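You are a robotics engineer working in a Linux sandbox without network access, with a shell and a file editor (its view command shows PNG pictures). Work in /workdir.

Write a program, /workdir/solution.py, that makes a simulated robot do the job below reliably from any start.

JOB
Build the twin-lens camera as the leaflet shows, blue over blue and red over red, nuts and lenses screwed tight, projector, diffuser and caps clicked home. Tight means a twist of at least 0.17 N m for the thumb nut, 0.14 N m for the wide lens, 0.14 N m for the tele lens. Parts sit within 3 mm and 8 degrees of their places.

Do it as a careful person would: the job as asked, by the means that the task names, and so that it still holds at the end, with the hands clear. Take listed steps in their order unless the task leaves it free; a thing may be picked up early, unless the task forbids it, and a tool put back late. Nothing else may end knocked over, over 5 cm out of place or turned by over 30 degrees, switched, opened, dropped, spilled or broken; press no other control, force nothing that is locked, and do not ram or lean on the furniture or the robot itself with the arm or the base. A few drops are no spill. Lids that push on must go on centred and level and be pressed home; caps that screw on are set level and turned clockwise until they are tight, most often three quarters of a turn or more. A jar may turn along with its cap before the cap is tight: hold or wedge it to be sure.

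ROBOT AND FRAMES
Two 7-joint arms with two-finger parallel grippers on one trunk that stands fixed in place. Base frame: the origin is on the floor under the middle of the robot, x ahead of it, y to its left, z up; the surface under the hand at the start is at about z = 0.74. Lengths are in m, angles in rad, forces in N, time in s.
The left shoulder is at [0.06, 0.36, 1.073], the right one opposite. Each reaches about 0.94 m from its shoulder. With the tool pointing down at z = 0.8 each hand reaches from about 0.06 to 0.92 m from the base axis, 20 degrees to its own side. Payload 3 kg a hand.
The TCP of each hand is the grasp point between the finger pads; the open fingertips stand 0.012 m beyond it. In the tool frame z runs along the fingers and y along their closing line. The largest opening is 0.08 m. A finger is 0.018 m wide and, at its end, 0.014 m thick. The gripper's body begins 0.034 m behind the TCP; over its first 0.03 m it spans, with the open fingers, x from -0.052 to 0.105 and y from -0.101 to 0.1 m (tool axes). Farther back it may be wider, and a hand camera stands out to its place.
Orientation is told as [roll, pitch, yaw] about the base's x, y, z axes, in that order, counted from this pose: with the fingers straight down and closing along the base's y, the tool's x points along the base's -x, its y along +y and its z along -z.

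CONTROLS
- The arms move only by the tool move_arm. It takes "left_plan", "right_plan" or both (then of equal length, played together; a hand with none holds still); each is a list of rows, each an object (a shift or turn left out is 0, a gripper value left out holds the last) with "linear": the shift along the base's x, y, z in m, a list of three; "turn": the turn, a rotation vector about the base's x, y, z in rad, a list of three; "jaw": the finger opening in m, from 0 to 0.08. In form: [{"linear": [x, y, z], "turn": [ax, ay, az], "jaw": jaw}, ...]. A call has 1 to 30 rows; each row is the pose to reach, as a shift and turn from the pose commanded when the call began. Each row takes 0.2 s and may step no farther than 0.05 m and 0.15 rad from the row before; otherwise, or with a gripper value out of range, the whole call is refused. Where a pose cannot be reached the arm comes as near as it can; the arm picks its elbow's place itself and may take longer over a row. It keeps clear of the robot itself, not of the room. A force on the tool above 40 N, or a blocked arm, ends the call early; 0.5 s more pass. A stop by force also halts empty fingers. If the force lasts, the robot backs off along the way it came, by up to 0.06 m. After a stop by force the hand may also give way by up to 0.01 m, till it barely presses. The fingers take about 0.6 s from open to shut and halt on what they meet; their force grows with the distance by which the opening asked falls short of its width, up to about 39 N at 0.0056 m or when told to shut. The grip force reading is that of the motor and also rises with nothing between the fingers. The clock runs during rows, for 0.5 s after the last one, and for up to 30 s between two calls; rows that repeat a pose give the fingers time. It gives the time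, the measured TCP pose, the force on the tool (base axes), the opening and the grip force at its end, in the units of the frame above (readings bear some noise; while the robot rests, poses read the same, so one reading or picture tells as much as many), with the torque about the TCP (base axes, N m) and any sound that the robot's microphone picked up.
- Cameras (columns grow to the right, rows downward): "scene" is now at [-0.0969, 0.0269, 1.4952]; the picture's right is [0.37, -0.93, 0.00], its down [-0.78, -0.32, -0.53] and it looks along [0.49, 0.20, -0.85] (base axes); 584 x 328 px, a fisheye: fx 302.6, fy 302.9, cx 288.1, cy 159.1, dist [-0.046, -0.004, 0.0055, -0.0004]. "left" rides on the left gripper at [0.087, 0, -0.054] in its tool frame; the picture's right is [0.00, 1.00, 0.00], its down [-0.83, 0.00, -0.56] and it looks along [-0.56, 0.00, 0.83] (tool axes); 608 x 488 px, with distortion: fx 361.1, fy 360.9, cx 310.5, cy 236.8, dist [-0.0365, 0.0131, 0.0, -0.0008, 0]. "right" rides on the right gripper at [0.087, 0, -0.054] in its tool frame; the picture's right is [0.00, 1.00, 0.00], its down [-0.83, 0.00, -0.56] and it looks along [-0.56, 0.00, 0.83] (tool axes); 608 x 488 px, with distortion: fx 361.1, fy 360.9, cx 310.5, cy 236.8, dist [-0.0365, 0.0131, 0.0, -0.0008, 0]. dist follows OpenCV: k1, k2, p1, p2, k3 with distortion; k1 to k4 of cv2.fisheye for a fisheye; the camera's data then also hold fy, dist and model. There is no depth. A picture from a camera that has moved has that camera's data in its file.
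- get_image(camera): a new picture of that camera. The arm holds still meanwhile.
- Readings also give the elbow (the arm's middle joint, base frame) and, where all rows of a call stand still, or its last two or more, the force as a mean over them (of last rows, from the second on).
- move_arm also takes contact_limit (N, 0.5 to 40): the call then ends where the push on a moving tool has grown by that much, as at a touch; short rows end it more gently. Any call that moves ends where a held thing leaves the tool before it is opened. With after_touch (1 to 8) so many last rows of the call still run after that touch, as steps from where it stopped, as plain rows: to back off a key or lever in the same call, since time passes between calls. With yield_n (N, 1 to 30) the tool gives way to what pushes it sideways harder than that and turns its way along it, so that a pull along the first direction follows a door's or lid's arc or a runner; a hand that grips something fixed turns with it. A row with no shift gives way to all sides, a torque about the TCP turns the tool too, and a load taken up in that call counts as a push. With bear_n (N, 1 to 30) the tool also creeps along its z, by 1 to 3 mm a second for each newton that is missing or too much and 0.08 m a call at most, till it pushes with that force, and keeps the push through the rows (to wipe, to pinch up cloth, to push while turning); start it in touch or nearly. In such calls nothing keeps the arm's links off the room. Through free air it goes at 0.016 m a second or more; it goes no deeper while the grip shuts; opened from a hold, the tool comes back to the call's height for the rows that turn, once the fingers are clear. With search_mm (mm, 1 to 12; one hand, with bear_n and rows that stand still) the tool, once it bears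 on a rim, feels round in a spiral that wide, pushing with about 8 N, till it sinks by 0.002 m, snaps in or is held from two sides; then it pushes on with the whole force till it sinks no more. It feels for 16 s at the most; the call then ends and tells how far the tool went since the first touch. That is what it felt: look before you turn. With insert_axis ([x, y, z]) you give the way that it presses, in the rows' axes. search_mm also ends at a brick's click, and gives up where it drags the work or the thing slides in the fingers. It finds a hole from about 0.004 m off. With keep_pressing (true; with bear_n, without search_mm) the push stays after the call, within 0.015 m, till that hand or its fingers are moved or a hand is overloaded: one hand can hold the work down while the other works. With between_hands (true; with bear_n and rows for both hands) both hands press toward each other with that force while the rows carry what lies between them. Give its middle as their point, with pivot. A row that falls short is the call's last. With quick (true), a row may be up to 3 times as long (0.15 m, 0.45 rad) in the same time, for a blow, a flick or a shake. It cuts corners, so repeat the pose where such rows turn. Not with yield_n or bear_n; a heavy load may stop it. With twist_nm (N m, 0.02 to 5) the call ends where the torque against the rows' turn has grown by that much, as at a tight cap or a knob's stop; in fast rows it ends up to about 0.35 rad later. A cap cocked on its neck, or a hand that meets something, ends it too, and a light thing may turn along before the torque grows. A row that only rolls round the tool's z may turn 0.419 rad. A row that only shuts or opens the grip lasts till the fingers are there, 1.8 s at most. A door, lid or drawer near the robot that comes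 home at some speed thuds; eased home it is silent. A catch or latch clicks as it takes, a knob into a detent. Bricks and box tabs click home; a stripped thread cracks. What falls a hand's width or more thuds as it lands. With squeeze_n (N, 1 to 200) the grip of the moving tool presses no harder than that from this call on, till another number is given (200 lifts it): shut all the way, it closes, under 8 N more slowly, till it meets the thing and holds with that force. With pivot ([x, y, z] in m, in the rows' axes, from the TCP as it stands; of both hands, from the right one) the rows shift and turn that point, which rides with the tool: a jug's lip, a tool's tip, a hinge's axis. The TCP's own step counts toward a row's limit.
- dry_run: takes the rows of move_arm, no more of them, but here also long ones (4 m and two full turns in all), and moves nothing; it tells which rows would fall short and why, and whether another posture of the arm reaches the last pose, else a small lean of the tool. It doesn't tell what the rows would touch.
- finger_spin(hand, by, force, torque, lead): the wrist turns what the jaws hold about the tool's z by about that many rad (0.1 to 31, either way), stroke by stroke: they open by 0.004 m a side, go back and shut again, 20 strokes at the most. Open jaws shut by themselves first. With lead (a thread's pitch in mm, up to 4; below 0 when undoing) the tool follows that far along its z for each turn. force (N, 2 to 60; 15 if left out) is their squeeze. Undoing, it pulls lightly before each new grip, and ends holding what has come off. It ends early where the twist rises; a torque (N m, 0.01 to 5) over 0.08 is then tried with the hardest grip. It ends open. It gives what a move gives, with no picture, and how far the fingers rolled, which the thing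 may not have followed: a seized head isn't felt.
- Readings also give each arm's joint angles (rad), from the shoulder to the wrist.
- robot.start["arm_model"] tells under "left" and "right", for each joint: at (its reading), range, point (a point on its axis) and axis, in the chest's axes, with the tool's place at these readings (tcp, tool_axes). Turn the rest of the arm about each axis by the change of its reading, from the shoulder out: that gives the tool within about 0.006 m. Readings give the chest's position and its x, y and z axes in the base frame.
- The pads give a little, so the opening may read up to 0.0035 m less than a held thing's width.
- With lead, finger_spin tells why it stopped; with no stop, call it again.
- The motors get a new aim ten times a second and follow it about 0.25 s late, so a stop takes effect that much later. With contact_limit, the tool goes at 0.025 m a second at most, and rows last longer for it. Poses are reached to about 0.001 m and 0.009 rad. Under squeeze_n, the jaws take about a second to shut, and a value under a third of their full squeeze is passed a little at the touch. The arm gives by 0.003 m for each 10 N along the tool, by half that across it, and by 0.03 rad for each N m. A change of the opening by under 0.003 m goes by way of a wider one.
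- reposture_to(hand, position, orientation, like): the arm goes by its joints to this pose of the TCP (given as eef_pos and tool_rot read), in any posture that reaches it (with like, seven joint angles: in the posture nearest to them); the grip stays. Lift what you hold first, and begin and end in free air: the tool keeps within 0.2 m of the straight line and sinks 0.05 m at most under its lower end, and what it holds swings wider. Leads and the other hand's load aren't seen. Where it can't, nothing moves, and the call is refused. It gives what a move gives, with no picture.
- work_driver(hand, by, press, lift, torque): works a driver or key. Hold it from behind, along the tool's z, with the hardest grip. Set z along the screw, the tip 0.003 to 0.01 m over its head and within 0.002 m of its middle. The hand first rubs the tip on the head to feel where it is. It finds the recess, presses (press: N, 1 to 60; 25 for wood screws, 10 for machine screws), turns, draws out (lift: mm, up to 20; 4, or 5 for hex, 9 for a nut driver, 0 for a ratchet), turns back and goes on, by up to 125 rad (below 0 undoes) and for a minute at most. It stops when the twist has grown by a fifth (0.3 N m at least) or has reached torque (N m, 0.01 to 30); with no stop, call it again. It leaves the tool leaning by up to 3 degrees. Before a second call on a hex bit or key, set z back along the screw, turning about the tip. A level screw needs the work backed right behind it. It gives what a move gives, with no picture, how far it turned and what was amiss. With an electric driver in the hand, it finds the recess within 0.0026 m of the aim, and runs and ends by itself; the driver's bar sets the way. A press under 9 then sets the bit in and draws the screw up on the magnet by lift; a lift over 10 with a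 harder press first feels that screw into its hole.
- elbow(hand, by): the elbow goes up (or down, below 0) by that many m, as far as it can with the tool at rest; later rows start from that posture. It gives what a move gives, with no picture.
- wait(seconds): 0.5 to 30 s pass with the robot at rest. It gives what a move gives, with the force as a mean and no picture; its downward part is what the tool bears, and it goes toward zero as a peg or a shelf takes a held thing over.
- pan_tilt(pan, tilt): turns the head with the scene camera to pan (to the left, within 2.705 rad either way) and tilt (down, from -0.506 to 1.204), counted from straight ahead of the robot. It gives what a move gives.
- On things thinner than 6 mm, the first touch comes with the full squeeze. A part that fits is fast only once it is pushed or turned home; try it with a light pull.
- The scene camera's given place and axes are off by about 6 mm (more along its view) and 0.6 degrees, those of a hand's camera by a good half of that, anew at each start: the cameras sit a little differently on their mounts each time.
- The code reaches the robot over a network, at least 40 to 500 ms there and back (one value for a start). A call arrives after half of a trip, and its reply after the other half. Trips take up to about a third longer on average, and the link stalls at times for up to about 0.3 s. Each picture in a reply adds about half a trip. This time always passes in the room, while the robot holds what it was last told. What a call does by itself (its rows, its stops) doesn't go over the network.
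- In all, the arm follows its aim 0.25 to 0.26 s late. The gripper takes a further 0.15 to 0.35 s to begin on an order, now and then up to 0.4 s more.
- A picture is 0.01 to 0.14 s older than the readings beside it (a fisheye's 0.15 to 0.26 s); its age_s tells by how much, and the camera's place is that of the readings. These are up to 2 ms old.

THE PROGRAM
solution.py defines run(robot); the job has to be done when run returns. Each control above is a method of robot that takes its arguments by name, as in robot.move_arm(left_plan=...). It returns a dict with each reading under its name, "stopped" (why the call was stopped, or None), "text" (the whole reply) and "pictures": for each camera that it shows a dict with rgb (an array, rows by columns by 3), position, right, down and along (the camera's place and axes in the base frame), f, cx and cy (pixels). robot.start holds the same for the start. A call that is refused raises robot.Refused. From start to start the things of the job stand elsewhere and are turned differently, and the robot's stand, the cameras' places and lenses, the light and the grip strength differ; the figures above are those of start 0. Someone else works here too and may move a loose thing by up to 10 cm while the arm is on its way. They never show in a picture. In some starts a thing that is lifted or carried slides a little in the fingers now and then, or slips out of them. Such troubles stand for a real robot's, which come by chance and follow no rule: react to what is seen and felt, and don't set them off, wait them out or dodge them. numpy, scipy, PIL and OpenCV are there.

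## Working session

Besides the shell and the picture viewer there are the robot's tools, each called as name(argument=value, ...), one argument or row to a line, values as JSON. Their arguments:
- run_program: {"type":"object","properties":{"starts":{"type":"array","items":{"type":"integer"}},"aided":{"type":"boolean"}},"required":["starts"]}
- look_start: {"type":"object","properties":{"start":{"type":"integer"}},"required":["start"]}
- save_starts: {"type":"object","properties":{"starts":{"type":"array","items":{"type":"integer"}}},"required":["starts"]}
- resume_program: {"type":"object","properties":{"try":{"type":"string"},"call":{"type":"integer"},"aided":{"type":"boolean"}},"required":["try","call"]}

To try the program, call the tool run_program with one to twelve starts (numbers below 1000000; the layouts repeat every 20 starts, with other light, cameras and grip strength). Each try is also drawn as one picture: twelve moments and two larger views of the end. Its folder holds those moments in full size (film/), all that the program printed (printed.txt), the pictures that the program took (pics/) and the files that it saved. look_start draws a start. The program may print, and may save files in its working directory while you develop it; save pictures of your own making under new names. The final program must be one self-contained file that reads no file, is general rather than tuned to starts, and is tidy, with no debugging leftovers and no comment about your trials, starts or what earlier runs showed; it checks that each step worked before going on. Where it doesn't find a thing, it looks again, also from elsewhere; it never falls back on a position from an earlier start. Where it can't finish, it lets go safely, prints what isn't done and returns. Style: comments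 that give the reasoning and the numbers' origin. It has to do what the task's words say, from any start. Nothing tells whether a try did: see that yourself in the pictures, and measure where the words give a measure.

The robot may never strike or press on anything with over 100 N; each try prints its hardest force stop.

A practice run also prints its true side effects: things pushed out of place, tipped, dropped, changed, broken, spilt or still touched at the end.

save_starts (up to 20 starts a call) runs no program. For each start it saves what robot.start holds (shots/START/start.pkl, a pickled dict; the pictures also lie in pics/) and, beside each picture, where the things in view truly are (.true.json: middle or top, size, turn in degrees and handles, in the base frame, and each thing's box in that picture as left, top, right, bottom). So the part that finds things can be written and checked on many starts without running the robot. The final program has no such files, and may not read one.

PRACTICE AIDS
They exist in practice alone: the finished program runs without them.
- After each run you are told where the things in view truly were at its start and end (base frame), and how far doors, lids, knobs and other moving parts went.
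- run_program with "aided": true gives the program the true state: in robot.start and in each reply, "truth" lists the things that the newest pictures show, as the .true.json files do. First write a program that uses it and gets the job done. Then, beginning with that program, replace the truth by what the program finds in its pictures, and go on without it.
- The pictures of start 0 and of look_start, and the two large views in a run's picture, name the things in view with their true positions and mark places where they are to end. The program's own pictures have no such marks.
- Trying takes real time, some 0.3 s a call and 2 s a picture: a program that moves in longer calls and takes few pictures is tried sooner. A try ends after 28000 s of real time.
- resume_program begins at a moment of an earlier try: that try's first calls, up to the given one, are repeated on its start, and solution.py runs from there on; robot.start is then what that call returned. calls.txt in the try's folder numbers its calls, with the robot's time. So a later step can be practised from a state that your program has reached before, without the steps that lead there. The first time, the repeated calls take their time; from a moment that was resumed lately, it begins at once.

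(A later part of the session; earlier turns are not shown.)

run_program(
  starts=[118,101,102,103],
  aided=true,
)

```text
start 118: the program ran to its end; ended at 2205 s after 1613 calls; force stops 0; side effects: none; picture: runs/019_start118/film.png
truly, at the start (base frame, m): camera base middle [0.539, 0.203, 0.771], turned -94.0 degrees; sensor board middle [0.384, 0.341, 0.747], turned 41.0 degrees; filter cell middle [0.442, 0.286, 0.747], turned 167.0 degrees; light baffle middle [0.483, 0.415, 0.751], turned 138.0 degrees; spacer middle [0.581, 0.029, 0.755], turned 154.0 degrees; sensor board middle [0.367, 0.145, 0.747], turned 134.0 degrees; filter cell middle [0.647, 0.296, 0.747], turned -17.0 degrees; light baffle middle [0.409, 0.478, 0.751], turned -75.0 degrees; spacer middle [0.702, 0.176, 0.755], turned -136.0 degrees; front plate middle [0.596, 0.532, 0.759], turned -115.0 degrees; thumb nut middle [0.441, 0.116, 0.747], turned -1.0 degrees; thumb nut middle [0.607, -0.042, 0.747], turned -27.0 degrees; dot projector middle [0.494, -0.119, 0.753], turned -67.0 degrees; diffuser middle [0.457, 0.232, 0.749], turned -66.0 degrees; wide lens middle [0.661, 0.122, 0.76], turned -178.0 degrees; lens cap middle [0.336, 0.054, 0.746], turned 124.0 degrees
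truly, at the end (base frame, m): camera base middle [0.53, 0.2, 0.771], turned -104.0 degrees; sensor board middle [0.542, 0.248, 0.769], turned 76.0 degrees; light baffle middle [0.543, 0.248, 0.775], turned 81.0 degrees; spacer middle [0.506, 0.105, 0.773], turned -75.0 degrees; sensor board middle [0.518, 0.152, 0.769], turned 76.0 degrees; light baffle middle [0.519, 0.152, 0.775], turned -130.0 degrees; spacer middle [0.554, 0.295, 0.773], turned 138.0 degrees; front plate middle [0.529, 0.201, 0.793], turned -104.0 degrees; thumb nut middle [0.554, 0.295, 0.801], turned -78.0 degrees; thumb nut middle [0.506, 0.105, 0.801], turned 80.0 degrees; diffuser middle [0.529, 0.201, 0.798], turned -123.0 degrees; wide lens middle [0.542, 0.249, 0.814], turned -68.0 degrees; lens cap middle [0.543, 0.241, 0.835], turned 121.0 degrees; tele lens middle [0.517, 0.152, 0.824], turned 159.0 degrees; lens cap middle [0.701, -0.046, 0.746], turned 121.0 degrees; leaflet middle [0.831, 0.299, 0.873], turned -89.0 degrees
ek blue cap []
[1431 1984s] seek blue cap []
[1434 1987s] seek blue cap []
[1437 1990s] seek blue cap []
[1441 1994s] seek blue cap []
[1444 1998s] seek blue cap []
[1448 2005s] seek blue cap []
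[1451 2007s] seek blue cap []
[1454 2010s] seek blue cap []
[1458 2015s] seek blue cap []
[1461 2018s] seek blue cap []
[1463 2021s]   unwind right 0.38 -> 0.031 [ 0.2  0.   0.   2.   2.  -0. ]
[1465 2022s] seek blue cap []
[1467 2027s]   unwind right -0.4 -> -0.405 [-0.1 -0.1  0.   0.  -2.  -0. ]
[1469 2031s]   unwind left 0.44 -> 0.073 [ 0.5  0.3  0.3 -5.  -1.  -5. ]
[1471 2032s] seek blue cap []
[1474 2036s] seek blue cap []
[1477 2038s] seek blue cap []
[1480 2042s] seek blue cap []
[1483 2046s] seek blue cap []
[1486 2049s] seek blue cap []
[1488 2053s]   unwind left -0.45 -> 0.082 [ 0.4  0.   0.   3.   3.  -0. ]
[1490 2054s] seek blue cap []
[1493 2057s] seek blue cap []
[1496 2059s] seek blue cap []
blue cap: no blue cap was found
[1500 2068s]   unwind left 0.43 -> 0.054 [-0.2  0.  -0.2  0.   0.   0. ]
[1502 2069s] seek blue cap []
[1505 2074s] seek blue cap []
[1509 2084s] seek blue cap []
[1513 2091s] seek blue cap []
[1516 2094s] seek blue cap []
[1519 2097s] seek blue cap []
[1522 2100s] seek blue cap []
[1525 2103s] seek blue cap []
[1528 2106s] seek blue cap []
[1530 2112s]   unwind right -0.4 -> -0.04 [-0.8  0.6  0.   0.   0.   0. ]
[1533 2116s] seek blue cap []
[1536 2119s] seek blue cap []
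[1539 2121s] seek blue cap []
[1542 2125s] seek blue cap []
[1545 2128s] seek blue cap []
[1548 2131s] seek blue cap []
[1551 2134s] seek blue cap []
[1555 2139s] seek blue cap []
[1558 2142s] seek blue cap []
[1562 2149s] seek blue cap []
[1565 2152s] seek blue cap []
[1568 2155s] seek blue cap []
[1571 2158s] seek blue cap []
[1575 2162s] seek blue cap []
[1577 2166s]   unwind right 0.39 -> 0.119 [ 0.4  0.1 -0.3  3.   3.  -0. ]
[1579 2167s] seek blue cap []
[1581 2171s]   unwind right -0.41 -> -0.407 [ 0.   0.3  0.4 -2.   1.   0. ]
[1583 2175s]   unwind left 0.44 -> 0.112 [-0.3  0.4  0.5  2.   0.   4. ]
[1585 2176s] seek blue cap []
[1588 2179s] seek blue cap []
[1591 2181s] seek blue cap []
[1594 2184s] seek blue cap []
[1597 2187s] seek blue cap []
[1600 2190s] seek blue cap []
[1602 2193s]   unwind left -0.42 -> 0.079 [0.2 0.  0.1 2.  2.  2. ]
[1604 2194s] seek blue cap []
[1607 2197s] seek blue cap []
[1610 2200s] seek blue cap []
blue cap: no blue cap was found
Stopped: no blue cap was found. Not done: blue cap, red cap.
[1613 2205s] real time 2665 cpu 270

start 101: the program ran to its end; ended at 1525 s after 1213 calls; force stops 1, the hardest at 40 N; side effects: none; picture: runs/019_start101/film.png
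truly, at the start (base frame, m): camera base middle [0.57, 0.047, 0.771], turned -92.0 degrees; sensor board middle [0.484, 0.361, 0.747], turned 110.0 degrees; filter cell middle [0.541, 0.241, 0.747], turned 115.0 degrees; light baffle middle [0.406, 0.118, 0.751], turned -29.0 degrees; spacer middle [0.701, 0.043, 0.755], turned -13.0 degrees; sensor board middle [0.443, 0.44, 0.747], turned -153.0 degrees; filter cell middle [0.651, 0.083, 0.747], turned -154.0 degrees; light baffle middle [0.487, 0.108, 0.751], turned -102.0 degrees; spacer middle [0.692, -0.133, 0.755], turned -95.0 degrees; front plate middle [0.696, 0.358, 0.759], turned -77.0 degrees; thumb nut middle [0.374, -0.148, 0.747], turned -164.0 degrees; thumb nut middle [0.627, -0.103, 0.747], turned -30.0 degrees; dot projector middle [0.445, 0.049, 0.753], turned 57.0 degrees; diffuser middle [0.464, -0.101, 0.749], turned -105.0 degrees; wide lens middle [0.601, -0.18, 0.76], turned 128.0 degrees; lens cap middle [0.685, -0.283, 0.746], turned -79.0 degrees
truly, at the end (base frame, m): camera base middle [0.563, 0.049, 0.771], turned -95.0 degrees; sensor board middle [0.566, 0.098, 0.769], turned 86.0 degrees; filter cell middle [0.566, 0.098, 0.778], turned 145.0 degrees; light baffle middle [0.567, 0.098, 0.775], turned -176.0 degrees; spacer middle [0.555, -0.048, 0.773], turned -60.0 degrees; front plate middle [0.562, 0.048, 0.793], turned -95.0 degrees; thumb nut middle [0.568, 0.21, 0.747], turned -26.0 degrees; thumb nut middle [0.57, 0.146, 0.801], turned 90.0 degrees; dot projector middle [0.563, 0.049, 0.773], turned 16.0 degrees; diffuser middle [0.464, -0.101, 0.749], turned -105.0 degrees; wide lens middle [0.601, -0.18, 0.76], turned 128.0 degrees; lens cap middle [0.685,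 -0.283, 0.746], turned -79.0 degrees; tele lens middle [0.804, -0.207, 0.77], turned -106.0 degrees; lens cap middle [0.425, -0.023, 0.746], turned -69.0 degrees; plate rest middle [0.696, 0.358, 0.747], turned -77.0 degrees
0. ] -0.0095 0.65 0.97 T[-0.7  0.5  0. ]yaw-0
[1142 1368s]   host [0.  0.2 0. ] 0.0077 0.95
[1146 1372s]   aim T[-0.6 -1.4  2.2] T[-0.7  0.3  0. ]yaw-1
[1147 1373s]   touch 4.2  T[-0.6 -1.8  4.1]
[1148 1390s]   search 3.9  T[-1.  -1.4  4.4]tilt1
[1153 1394s]   grip [ 1.3 -0.  -3.9] [0.  0.4 0. ] 0.91 0.99 T[-1.  -2.   4.3] T[-0.6 -0.8  0.4]
[1153 1394s]   grip changed
[1153 1394s]   work [0.  0.1 0. ] 0.0016 0.87 0.97 T[0.2 0.2 0.4]yaw-1
[1153 1394s]   host [ 0. -0.  0.] 0.0002 0.9
[1157 1398s]   aim T[-0.7 -1.   0.7] T[0.2 0.2 0.4]yaw-1
[1158 1399s]   touch 7.6  T[-0.7 -0.1  0.7]
[1159 1416s]   search 7.7  T[-0.4 -0.7  0.6]
[1164 1424s]   grip [ 0.7  0.  -0.4] [-0.   0.4  0. ] 0.91 0.97 T[0.1 0.2 0.6] T[ 0.5 -0.3  0.2]
[1164 1424s]   work [0.  0.6 0. ] -0.0018 0.53 0.7 T[ 0.2 -0.4  1.5]yaw-1
[1164 1424s]   host [ 0.2 -0.3  0. ] -0.0032 0.48
[1168 1428s]   aim T[-0.9  0.5  0.5] T[ 0.2 -0.4  1.5]yaw-1
[1169 1430s]   touch 7.9  T[-0.8  0.4  0.4]
[1170 1446s]   search 7.9  T[-0.1  0.4  0.4]
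nut: the nut did not go in
[1172 1449s]   set down left nut [ 0.6  0.2  0.8  0.  -0.  -1. ]
[1179 1458s]   pick nut [-0.3  0.   0. ] 1.0 T[ 0.2  0.2 -0. ]
[1182 1460s]   pick nut [ 0.  -0.2  0. ] 1.0 T[ 0.2  0.3 -0. ]
[1187 1465s]   held [ 0.4  0.1 18.2] 0.023 1.0 T[-0.7  0.5 -0. ]
[1192 1474s]   grip [ 0.4  0.  -0.2] [-0.   0.3  0. ] 0.96 0.99 T[-0.2 -0.2  0.4] T[-0.1  0.2  0.2]
[1192 1474s]   work [ 0.  -0.4  0. ] 0.0016 0.94 0.93 T[ 0.1 -0.1  4.5]yaw-1
[1192 1474s]   host [ 0.1 -0.   0. ] -0.0008 0.96
[1196 1478s]   aim T[-0.6  0.3  1.8] T[ 0.  -0.   4.5]yaw-1
[1197 1479s]   touch 6.6  T[-0.2  0.3  1.7]
[1198 1496s]   search 3.9  T[0.5 0.1 4.4]
[1203 1500s]   grip [ 0.3 -0.  -4.4] [-0.   0.5  0. ] 0.91 0.97 T[0.4 0.7 4.4] T[0.5 0.9 0. ]
[1203 1500s]   grip changed
[1203 1500s]   work [-0.4  1.6  0. ] -0.0086 0.96 0.0 T[ 0.4 -1.7 11.7]yaw-0
[1206 1508s]   work [ 0.1 -1.6  0. ] -0.0099 0.99 0.69 T[-0.   1.5 11.7]yaw-0
[1210 1516s]   grip [-2.2 -0.   4. ] [-0.   9.4  0. ] 0.27 0.37 T[-1.1  1.3  0.8] T[-2.1 -1.9  4.9]
nut: the nut is not well between the fingers
[1211 1518s]   set down left nut [ 0.6  0.2  0.8 -0.  -0.  -1. ]
[1212 1522s]   STOP stopped in row 14 (left hand): the force on the tool passed its limit at 40 N (the readings are from after the stop); the commanded pose is now the me [581.2 199.7 833.7  -1.8  -1.5  -9.7]
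Stopped: the left hand met something on its way. Not done: nut, nut, diffuser, wide, tele, blue cap, red cap.
[1213 1525s] real time 2702 cpu 78

start 102: the program ran to its end; ended at 2352 s after 1358 calls; force stops 0; side effects: none; picture: runs/019_start102/film.png
truly, at the start (base frame, m): camera base middle [0.484, 0.246, 0.771], turned -105.0 degrees; sensor board middle [0.443, 0.43, 0.747], turned 73.0 degrees; filter cell middle [0.599, 0.23, 0.747], turned 171.0 degrees; light baffle middle [0.336, 0.528, 0.751], turned 57.0 degrees; sensor board middle [0.412, 0.071, 0.747], turned 9.0 degrees; filter cell middle [0.467, 0.547, 0.747], turned 57.0 degrees; light baffle middle [0.506, 0.63, 0.751], turned -47.0 degrees; spacer middle [0.654, 0.106, 0.755], turned 145.0 degrees; front plate middle [0.614, 0.527, 0.759], turned -71.0 degrees; thumb nut middle [0.655, 0.215, 0.747], turned -151.0 degrees; thumb nut middle [0.498, 0.053, 0.747], turned 60.0 degrees; dot projector middle [0.385, -0.051, 0.753], turned -178.0 degrees; diffuser middle [0.664, -0.052, 0.749], turned 13.0 degrees; wide lens middle [0.498, -0.111, 0.76], turned 101.0 degrees; lens cap middle [0.322, -0.098, 0.746], turned 119.0 degrees; tele lens middle [0.349, 0.065, 0.77], turned -7.0 degrees
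truly, at the end (base frame, m): camera base middle [0.478, 0.243, 0.771], turned -105.0 degrees; sensor board middle [0.492, 0.292, 0.769], turned 75.0 degrees; light baffle middle [0.492, 0.292, 0.775], turned 7.0 degrees; spacer middle [0.452, 0.149, 0.773], turned 29.0 degrees; sensor board middle [0.465, 0.196, 0.769], turned 75.0 degrees; light baffle middle [0.466, 0.196, 0.775], turned -114.0 degrees; front plate middle [0.478, 0.244, 0.793], turned -105.0 degrees; thumb nut middle [0.504, 0.338, 0.801], turned -80.0 degrees; thumb nut middle [0.452, 0.149, 0.801], turned -156.0 degrees; diffuser middle [0.478, 0.244, 0.798], turned 111.0 degrees; wide lens middle [0.493, 0.1, 0.76], turned -166.0 degrees; lens cap middle [0.322, -0.098, 0.746], turned 119.0 degrees; tele lens middle [0.34, 0.097, 0.77], turned -150.0 degrees; lens cap middle [0.672, -0.137, 0.746], turned 92.0 degrees; plate rest middle [0.614, 0.527, 0.747], turned -71.0 degrees; leaflet middle [0.82, 0.223, 0.873], turned -91.0 degrees
1203 2077s]   pick tele [-0.9  1.1  0. ] 0.83 T[ 0.7 -0.4  0.2]
[1206 2080s]   pick tele [-0.   0.5  0. ] 0.77 T[ 0.7 -0.9  0.2]
[1214 2092s]   held [-0.2  0.3 58.3] 0.0305 0.73 T[ 0.6 -0.9  0.2]
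[1215 2094s]   set down right tele [0.3 0.1 0.8 0.  0.  1.2]
[1221 2111s]   unwind right -0.46 -> -0.454 [-0.2  0.4 -0.3 -2.   4.  -2. ]
[1223 2116s]   unwind left 0.36 -> 0.365 [ 0.1  0.5 -0.1 -2.  -3.   2. ]
[1225 2118s]   pick tele [-1.  -1.1  0. ] 0.93 T[ 0.1 -0.3  0.2]
[1228 2121s]   pick tele [-0.2 -0.6  0. ] 0.89 T[0.3 0.4 0.2]
[1239 2137s]   held [ 0.3 -0.2 57.6] 0.0303 0.86 T[0.3 0.2 0.2]
[1240 2139s]   set down left tele [ 0.3  0.1  0.8  0.   0.  -2.1]
wide: the tele left the fingers
[1247 2155s]   pick tele [-2.   0.8  0. ] 0.81 T[ 1.  -0.6  0.2]
[1250 2158s]   pick tele [-0.3  0.3  0. ] 0.79 T[ 1.3 -0.9  0.2]
[1257 2169s]   held [-0.4 -0.2 58.3] 0.03 0.72 T[ 0.4 -1.1  0.2]
[1258 2172s]   set down right tele [0.3 0.1 0.8 0.  0.  1.2]
[1265 2188s]   pick tele [-1.2 -1.1  0. ] 0.82 T[ 1.4 -0.7  0.2]
[1268 2191s]   pick tele [ 0.1 -0.1  0. ] 0.76 T[ 1.3 -0.6  0.2]
[1277 2204s]   held [-0.3 -0.4 58.9] 0.0301 0.66 T[ 0.6 -1.1  0.2]tilt1
[1278 2206s]   set down right tele [ 0.3  0.1  0.8  0.  -0.   1.2]
[1285 2222s]   pick tele [-0.2 -0.9  0. ] 0.8 T[ 0.4 -0.7  0.2]
[1288 2226s]   pick tele [-0.2 -0.1  0. ] 0.75 T[ 0.6 -0.6  0.2]
[1294 2236s]   held [-0.8  0.  58.4] 0.0303 0.7 T[ 1.1 -0.8  0.2]
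[1295 2238s]   set down right tele [0.3 0.1 0.8 0.  0.  1.2]
[1302 2254s]   pick tele [-0.9 -1.5  0. ] 0.78 T[ 0.9 -0.1  0.2]
[1305 2257s]   pick tele [-0.1  0.2  0. ] 0.76 T[ 1.  -0.3  0.2]
[1312 2268s]   held [-0.6  0.6 57.7] 0.0303 0.69 T[ 1.  -0.4  0.2]tilt1
[1313 2270s]   set down right tele [ 0.3  0.1  0.8 -0.   0.   2.4]
[1320 2284s]   pick tele [ 0.4 -0.2  0. ] 0.95 T[-0.4 -0.3  0.2]
[1323 2287s]   pick tele [-0.3  0.2  0. ] 0.91 T[-0.2 -0.5  0.2]
[1329 2297s]   held [-0.2  0.1 58.4] 0.0305 0.88 T[-0.4 -0.8  0.2]
[1330 2300s]   set down right tele [ 0.3  0.1  0.8  0.  -0.   1.2]
[1337 2314s]   pick tele [-1.3 -0.7  0. ] 0.79 T[ 0.4 -0.2  0.2]
[1340 2317s]   pick tele [0.  0.1 0. ] 0.76 T[ 0.4 -0.3  0.2]
[1349 2330s]   held [ 0.1 -0.2 58.8] 0.0303 0.68 T[ 0.9 -1.3  0.2]tilt1
[1350 2332s]   set down right tele [ 0.3  0.1  0.8  0.  -0.   1.2]
wide: the wide could not be taken
Stopped: the wide could not be taken. Not done: wide, tele, blue cap, red cap.
[1358 2352s]   unwind right -0.77 -> -0.225 [ 0.  -0.2  0.5 -1.   5.   1. ]
[1358 2352s] real time 2634 cpu 117

start 103: the program ran to its end; ended at 2651 s after 1544 calls; force stops 0; side effects: none; picture: runs/019_start103/film.png
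truly, at the start (base frame, m): camera base middle [0.595, 0.089, 0.771], turned -86.0 degrees; sensor board middle [0.444, 0.315, 0.747], turned -51.0 degrees; filter cell middle [0.545, 0.325, 0.747], turned -168.0 degrees; light baffle middle [0.445, 0.127, 0.751], turned 73.0 degrees; spacer middle [0.497, 0.048, 0.755], turned -146.0 degrees; sensor board middle [0.495, -0.018, 0.747], turned -79.0 degrees; filter cell middle [0.504, 0.336, 0.747], turned -69.0 degrees; light baffle middle [0.551, 0.395, 0.751], turned -67.0 degrees; spacer middle [0.754, -0.149, 0.755], turned -162.0 degrees; front plate middle [0.656, 0.335, 0.759], turned -84.0 degrees; thumb nut middle [0.515, -0.335, 0.747], turned -165.0 degrees; thumb nut middle [0.642, -0.066, 0.747], turned 121.0 degrees; dot projector middle [0.581, -0.377, 0.753], turned -16.0 degrees; diffuser middle [0.653, -0.121, 0.749], turned 164.0 degrees; wide lens middle [0.802, -0.315, 0.76], turned 61.0 degrees; lens cap middle [0.523, -0.158, 0.746], turned 171.0 degrees
truly, at the end (base frame, m): camera base middle [0.585, 0.086, 0.771], turned -91.0 degrees; spacer middle [0.587, 0.183, 0.773], turned 161.0 degrees; spacer middle [0.584, -0.012, 0.773], turned -85.0 degrees; front plate middle [0.585, 0.086, 0.793], turned -91.0 degrees; thumb nut middle [0.584, -0.012, 0.801], turned 40.0 degrees; wide lens middle [0.586, 0.136, 0.814], turned -94.0 degrees; lens cap middle [0.586, 0.169, 0.817], turned -121.0 degrees; tele lens middle [0.584, 0.036, 0.824], turned -30.0 degrees; lens cap middle [0.393, 0.193, 0.746], turned -18.0 degrees; plate rest middle [0.656, 0.335, 0.747], turned -84.0 degrees
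70s] seek blue cap []
[1361 2374s] seek blue cap []
[1364 2378s] seek blue cap []
[1367 2382s] seek blue cap []
[1370 2386s] seek blue cap []
[1373 2390s] seek blue cap []
[1376 2394s] seek blue cap []
[1379 2398s] seek blue cap []
[1383 2406s] seek blue cap []
[1386 2410s] seek blue cap []
[1389 2414s] seek blue cap []
[1392 2419s] seek blue cap []
[1395 2423s] seek blue cap []
[1398 2426s] seek blue cap []
[1400 2432s]   unwind right -0.41 -> -0.408 [ 0.   0.5 -0.2 -2.   2.  -2. ]
[1402 2436s]   unwind left 0.36 -> 0.072 [-0.4 -0.2  0.1 -2.  -2.  -2. ]
[1404 2438s] seek blue cap []
[1407 2441s] seek blue cap []
[1410 2445s] seek blue cap []
[1413 2449s] seek blue cap []
[1416 2454s] seek blue cap []
[1419 2458s] seek blue cap []
[1421 2462s]   unwind left -0.44 -> 0.073 [ 0.  -0.1  0.3  2.   1.   1. ]
[1423 2464s] seek blue cap []
[1426 2468s] seek blue cap []
[1429 2471s] seek blue cap []
blue cap: no blue cap was found
[1433 2480s]   unwind left 0.48 -> 0.077 [ 0.   0.4  0.5 -1.  -1.   1. ]
[1435 2481s] seek blue cap []
[1438 2487s] seek blue cap []
[1441 2497s]   unwind left 0.37 -> 0.086 [ 0.2 -0.1  0.4  2.   0.   5. ]
[1443 2499s] seek blue cap []
[1447 2508s] seek blue cap []
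[1450 2511s] seek blue cap []
[1453 2515s] seek blue cap []
[1456 2519s] seek blue cap []
[1459 2523s] seek blue cap []
[1462 2526s] seek blue cap []
[1464 2533s]   unwind right -0.39 -> -0.389 [-0.1  0.   0.   0.   0.   0. ]
[1467 2538s] seek blue cap []
[1470 2542s] seek blue cap []
[1473 2546s] seek blue cap []
[1476 2550s] seek blue cap []
[1479 2554s] seek blue cap []
[1482 2558s] seek blue cap []
[1485 2563s] seek blue cap []
[1488 2566s] seek blue cap []
[1491 2570s] seek blue cap []
[1495 2579s] seek blue cap []
[1498 2583s] seek blue cap []
[1501 2586s] seek blue cap []
[1504 2591s] seek blue cap []
[1507 2595s] seek blue cap []
[1510 2599s] seek blue cap []
[1512 2604s]   unwind right -0.39 -> -0.386 [-0.2  0.1  0.  -2.   3.  -4. ]
[1514 2608s]   unwind left 0.4 -> 0.068 [ 0.1  0.1  0.3  0.   0.  -2. ]
[1516 2610s] seek blue cap []
[1519 2614s] seek blue cap []
[1522 2618s] seek blue cap []
[1525 2622s] seek blue cap []
[1528 2626s] seek blue cap []
[1531 2630s] seek blue cap []
[1533 2635s]   unwind left -0.45 -> 0.094 [ 0.1 -0.2  0.3  0.   0.   1. ]
[1535 2636s] seek blue cap []
[1538 2640s] seek blue cap []
[1541 2644s] seek blue cap []
blue cap: no blue cap was found
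Stopped: no blue cap was found. Not done: blue cap, red cap.
[1544 2651s] real time 3017 cpu 284
```

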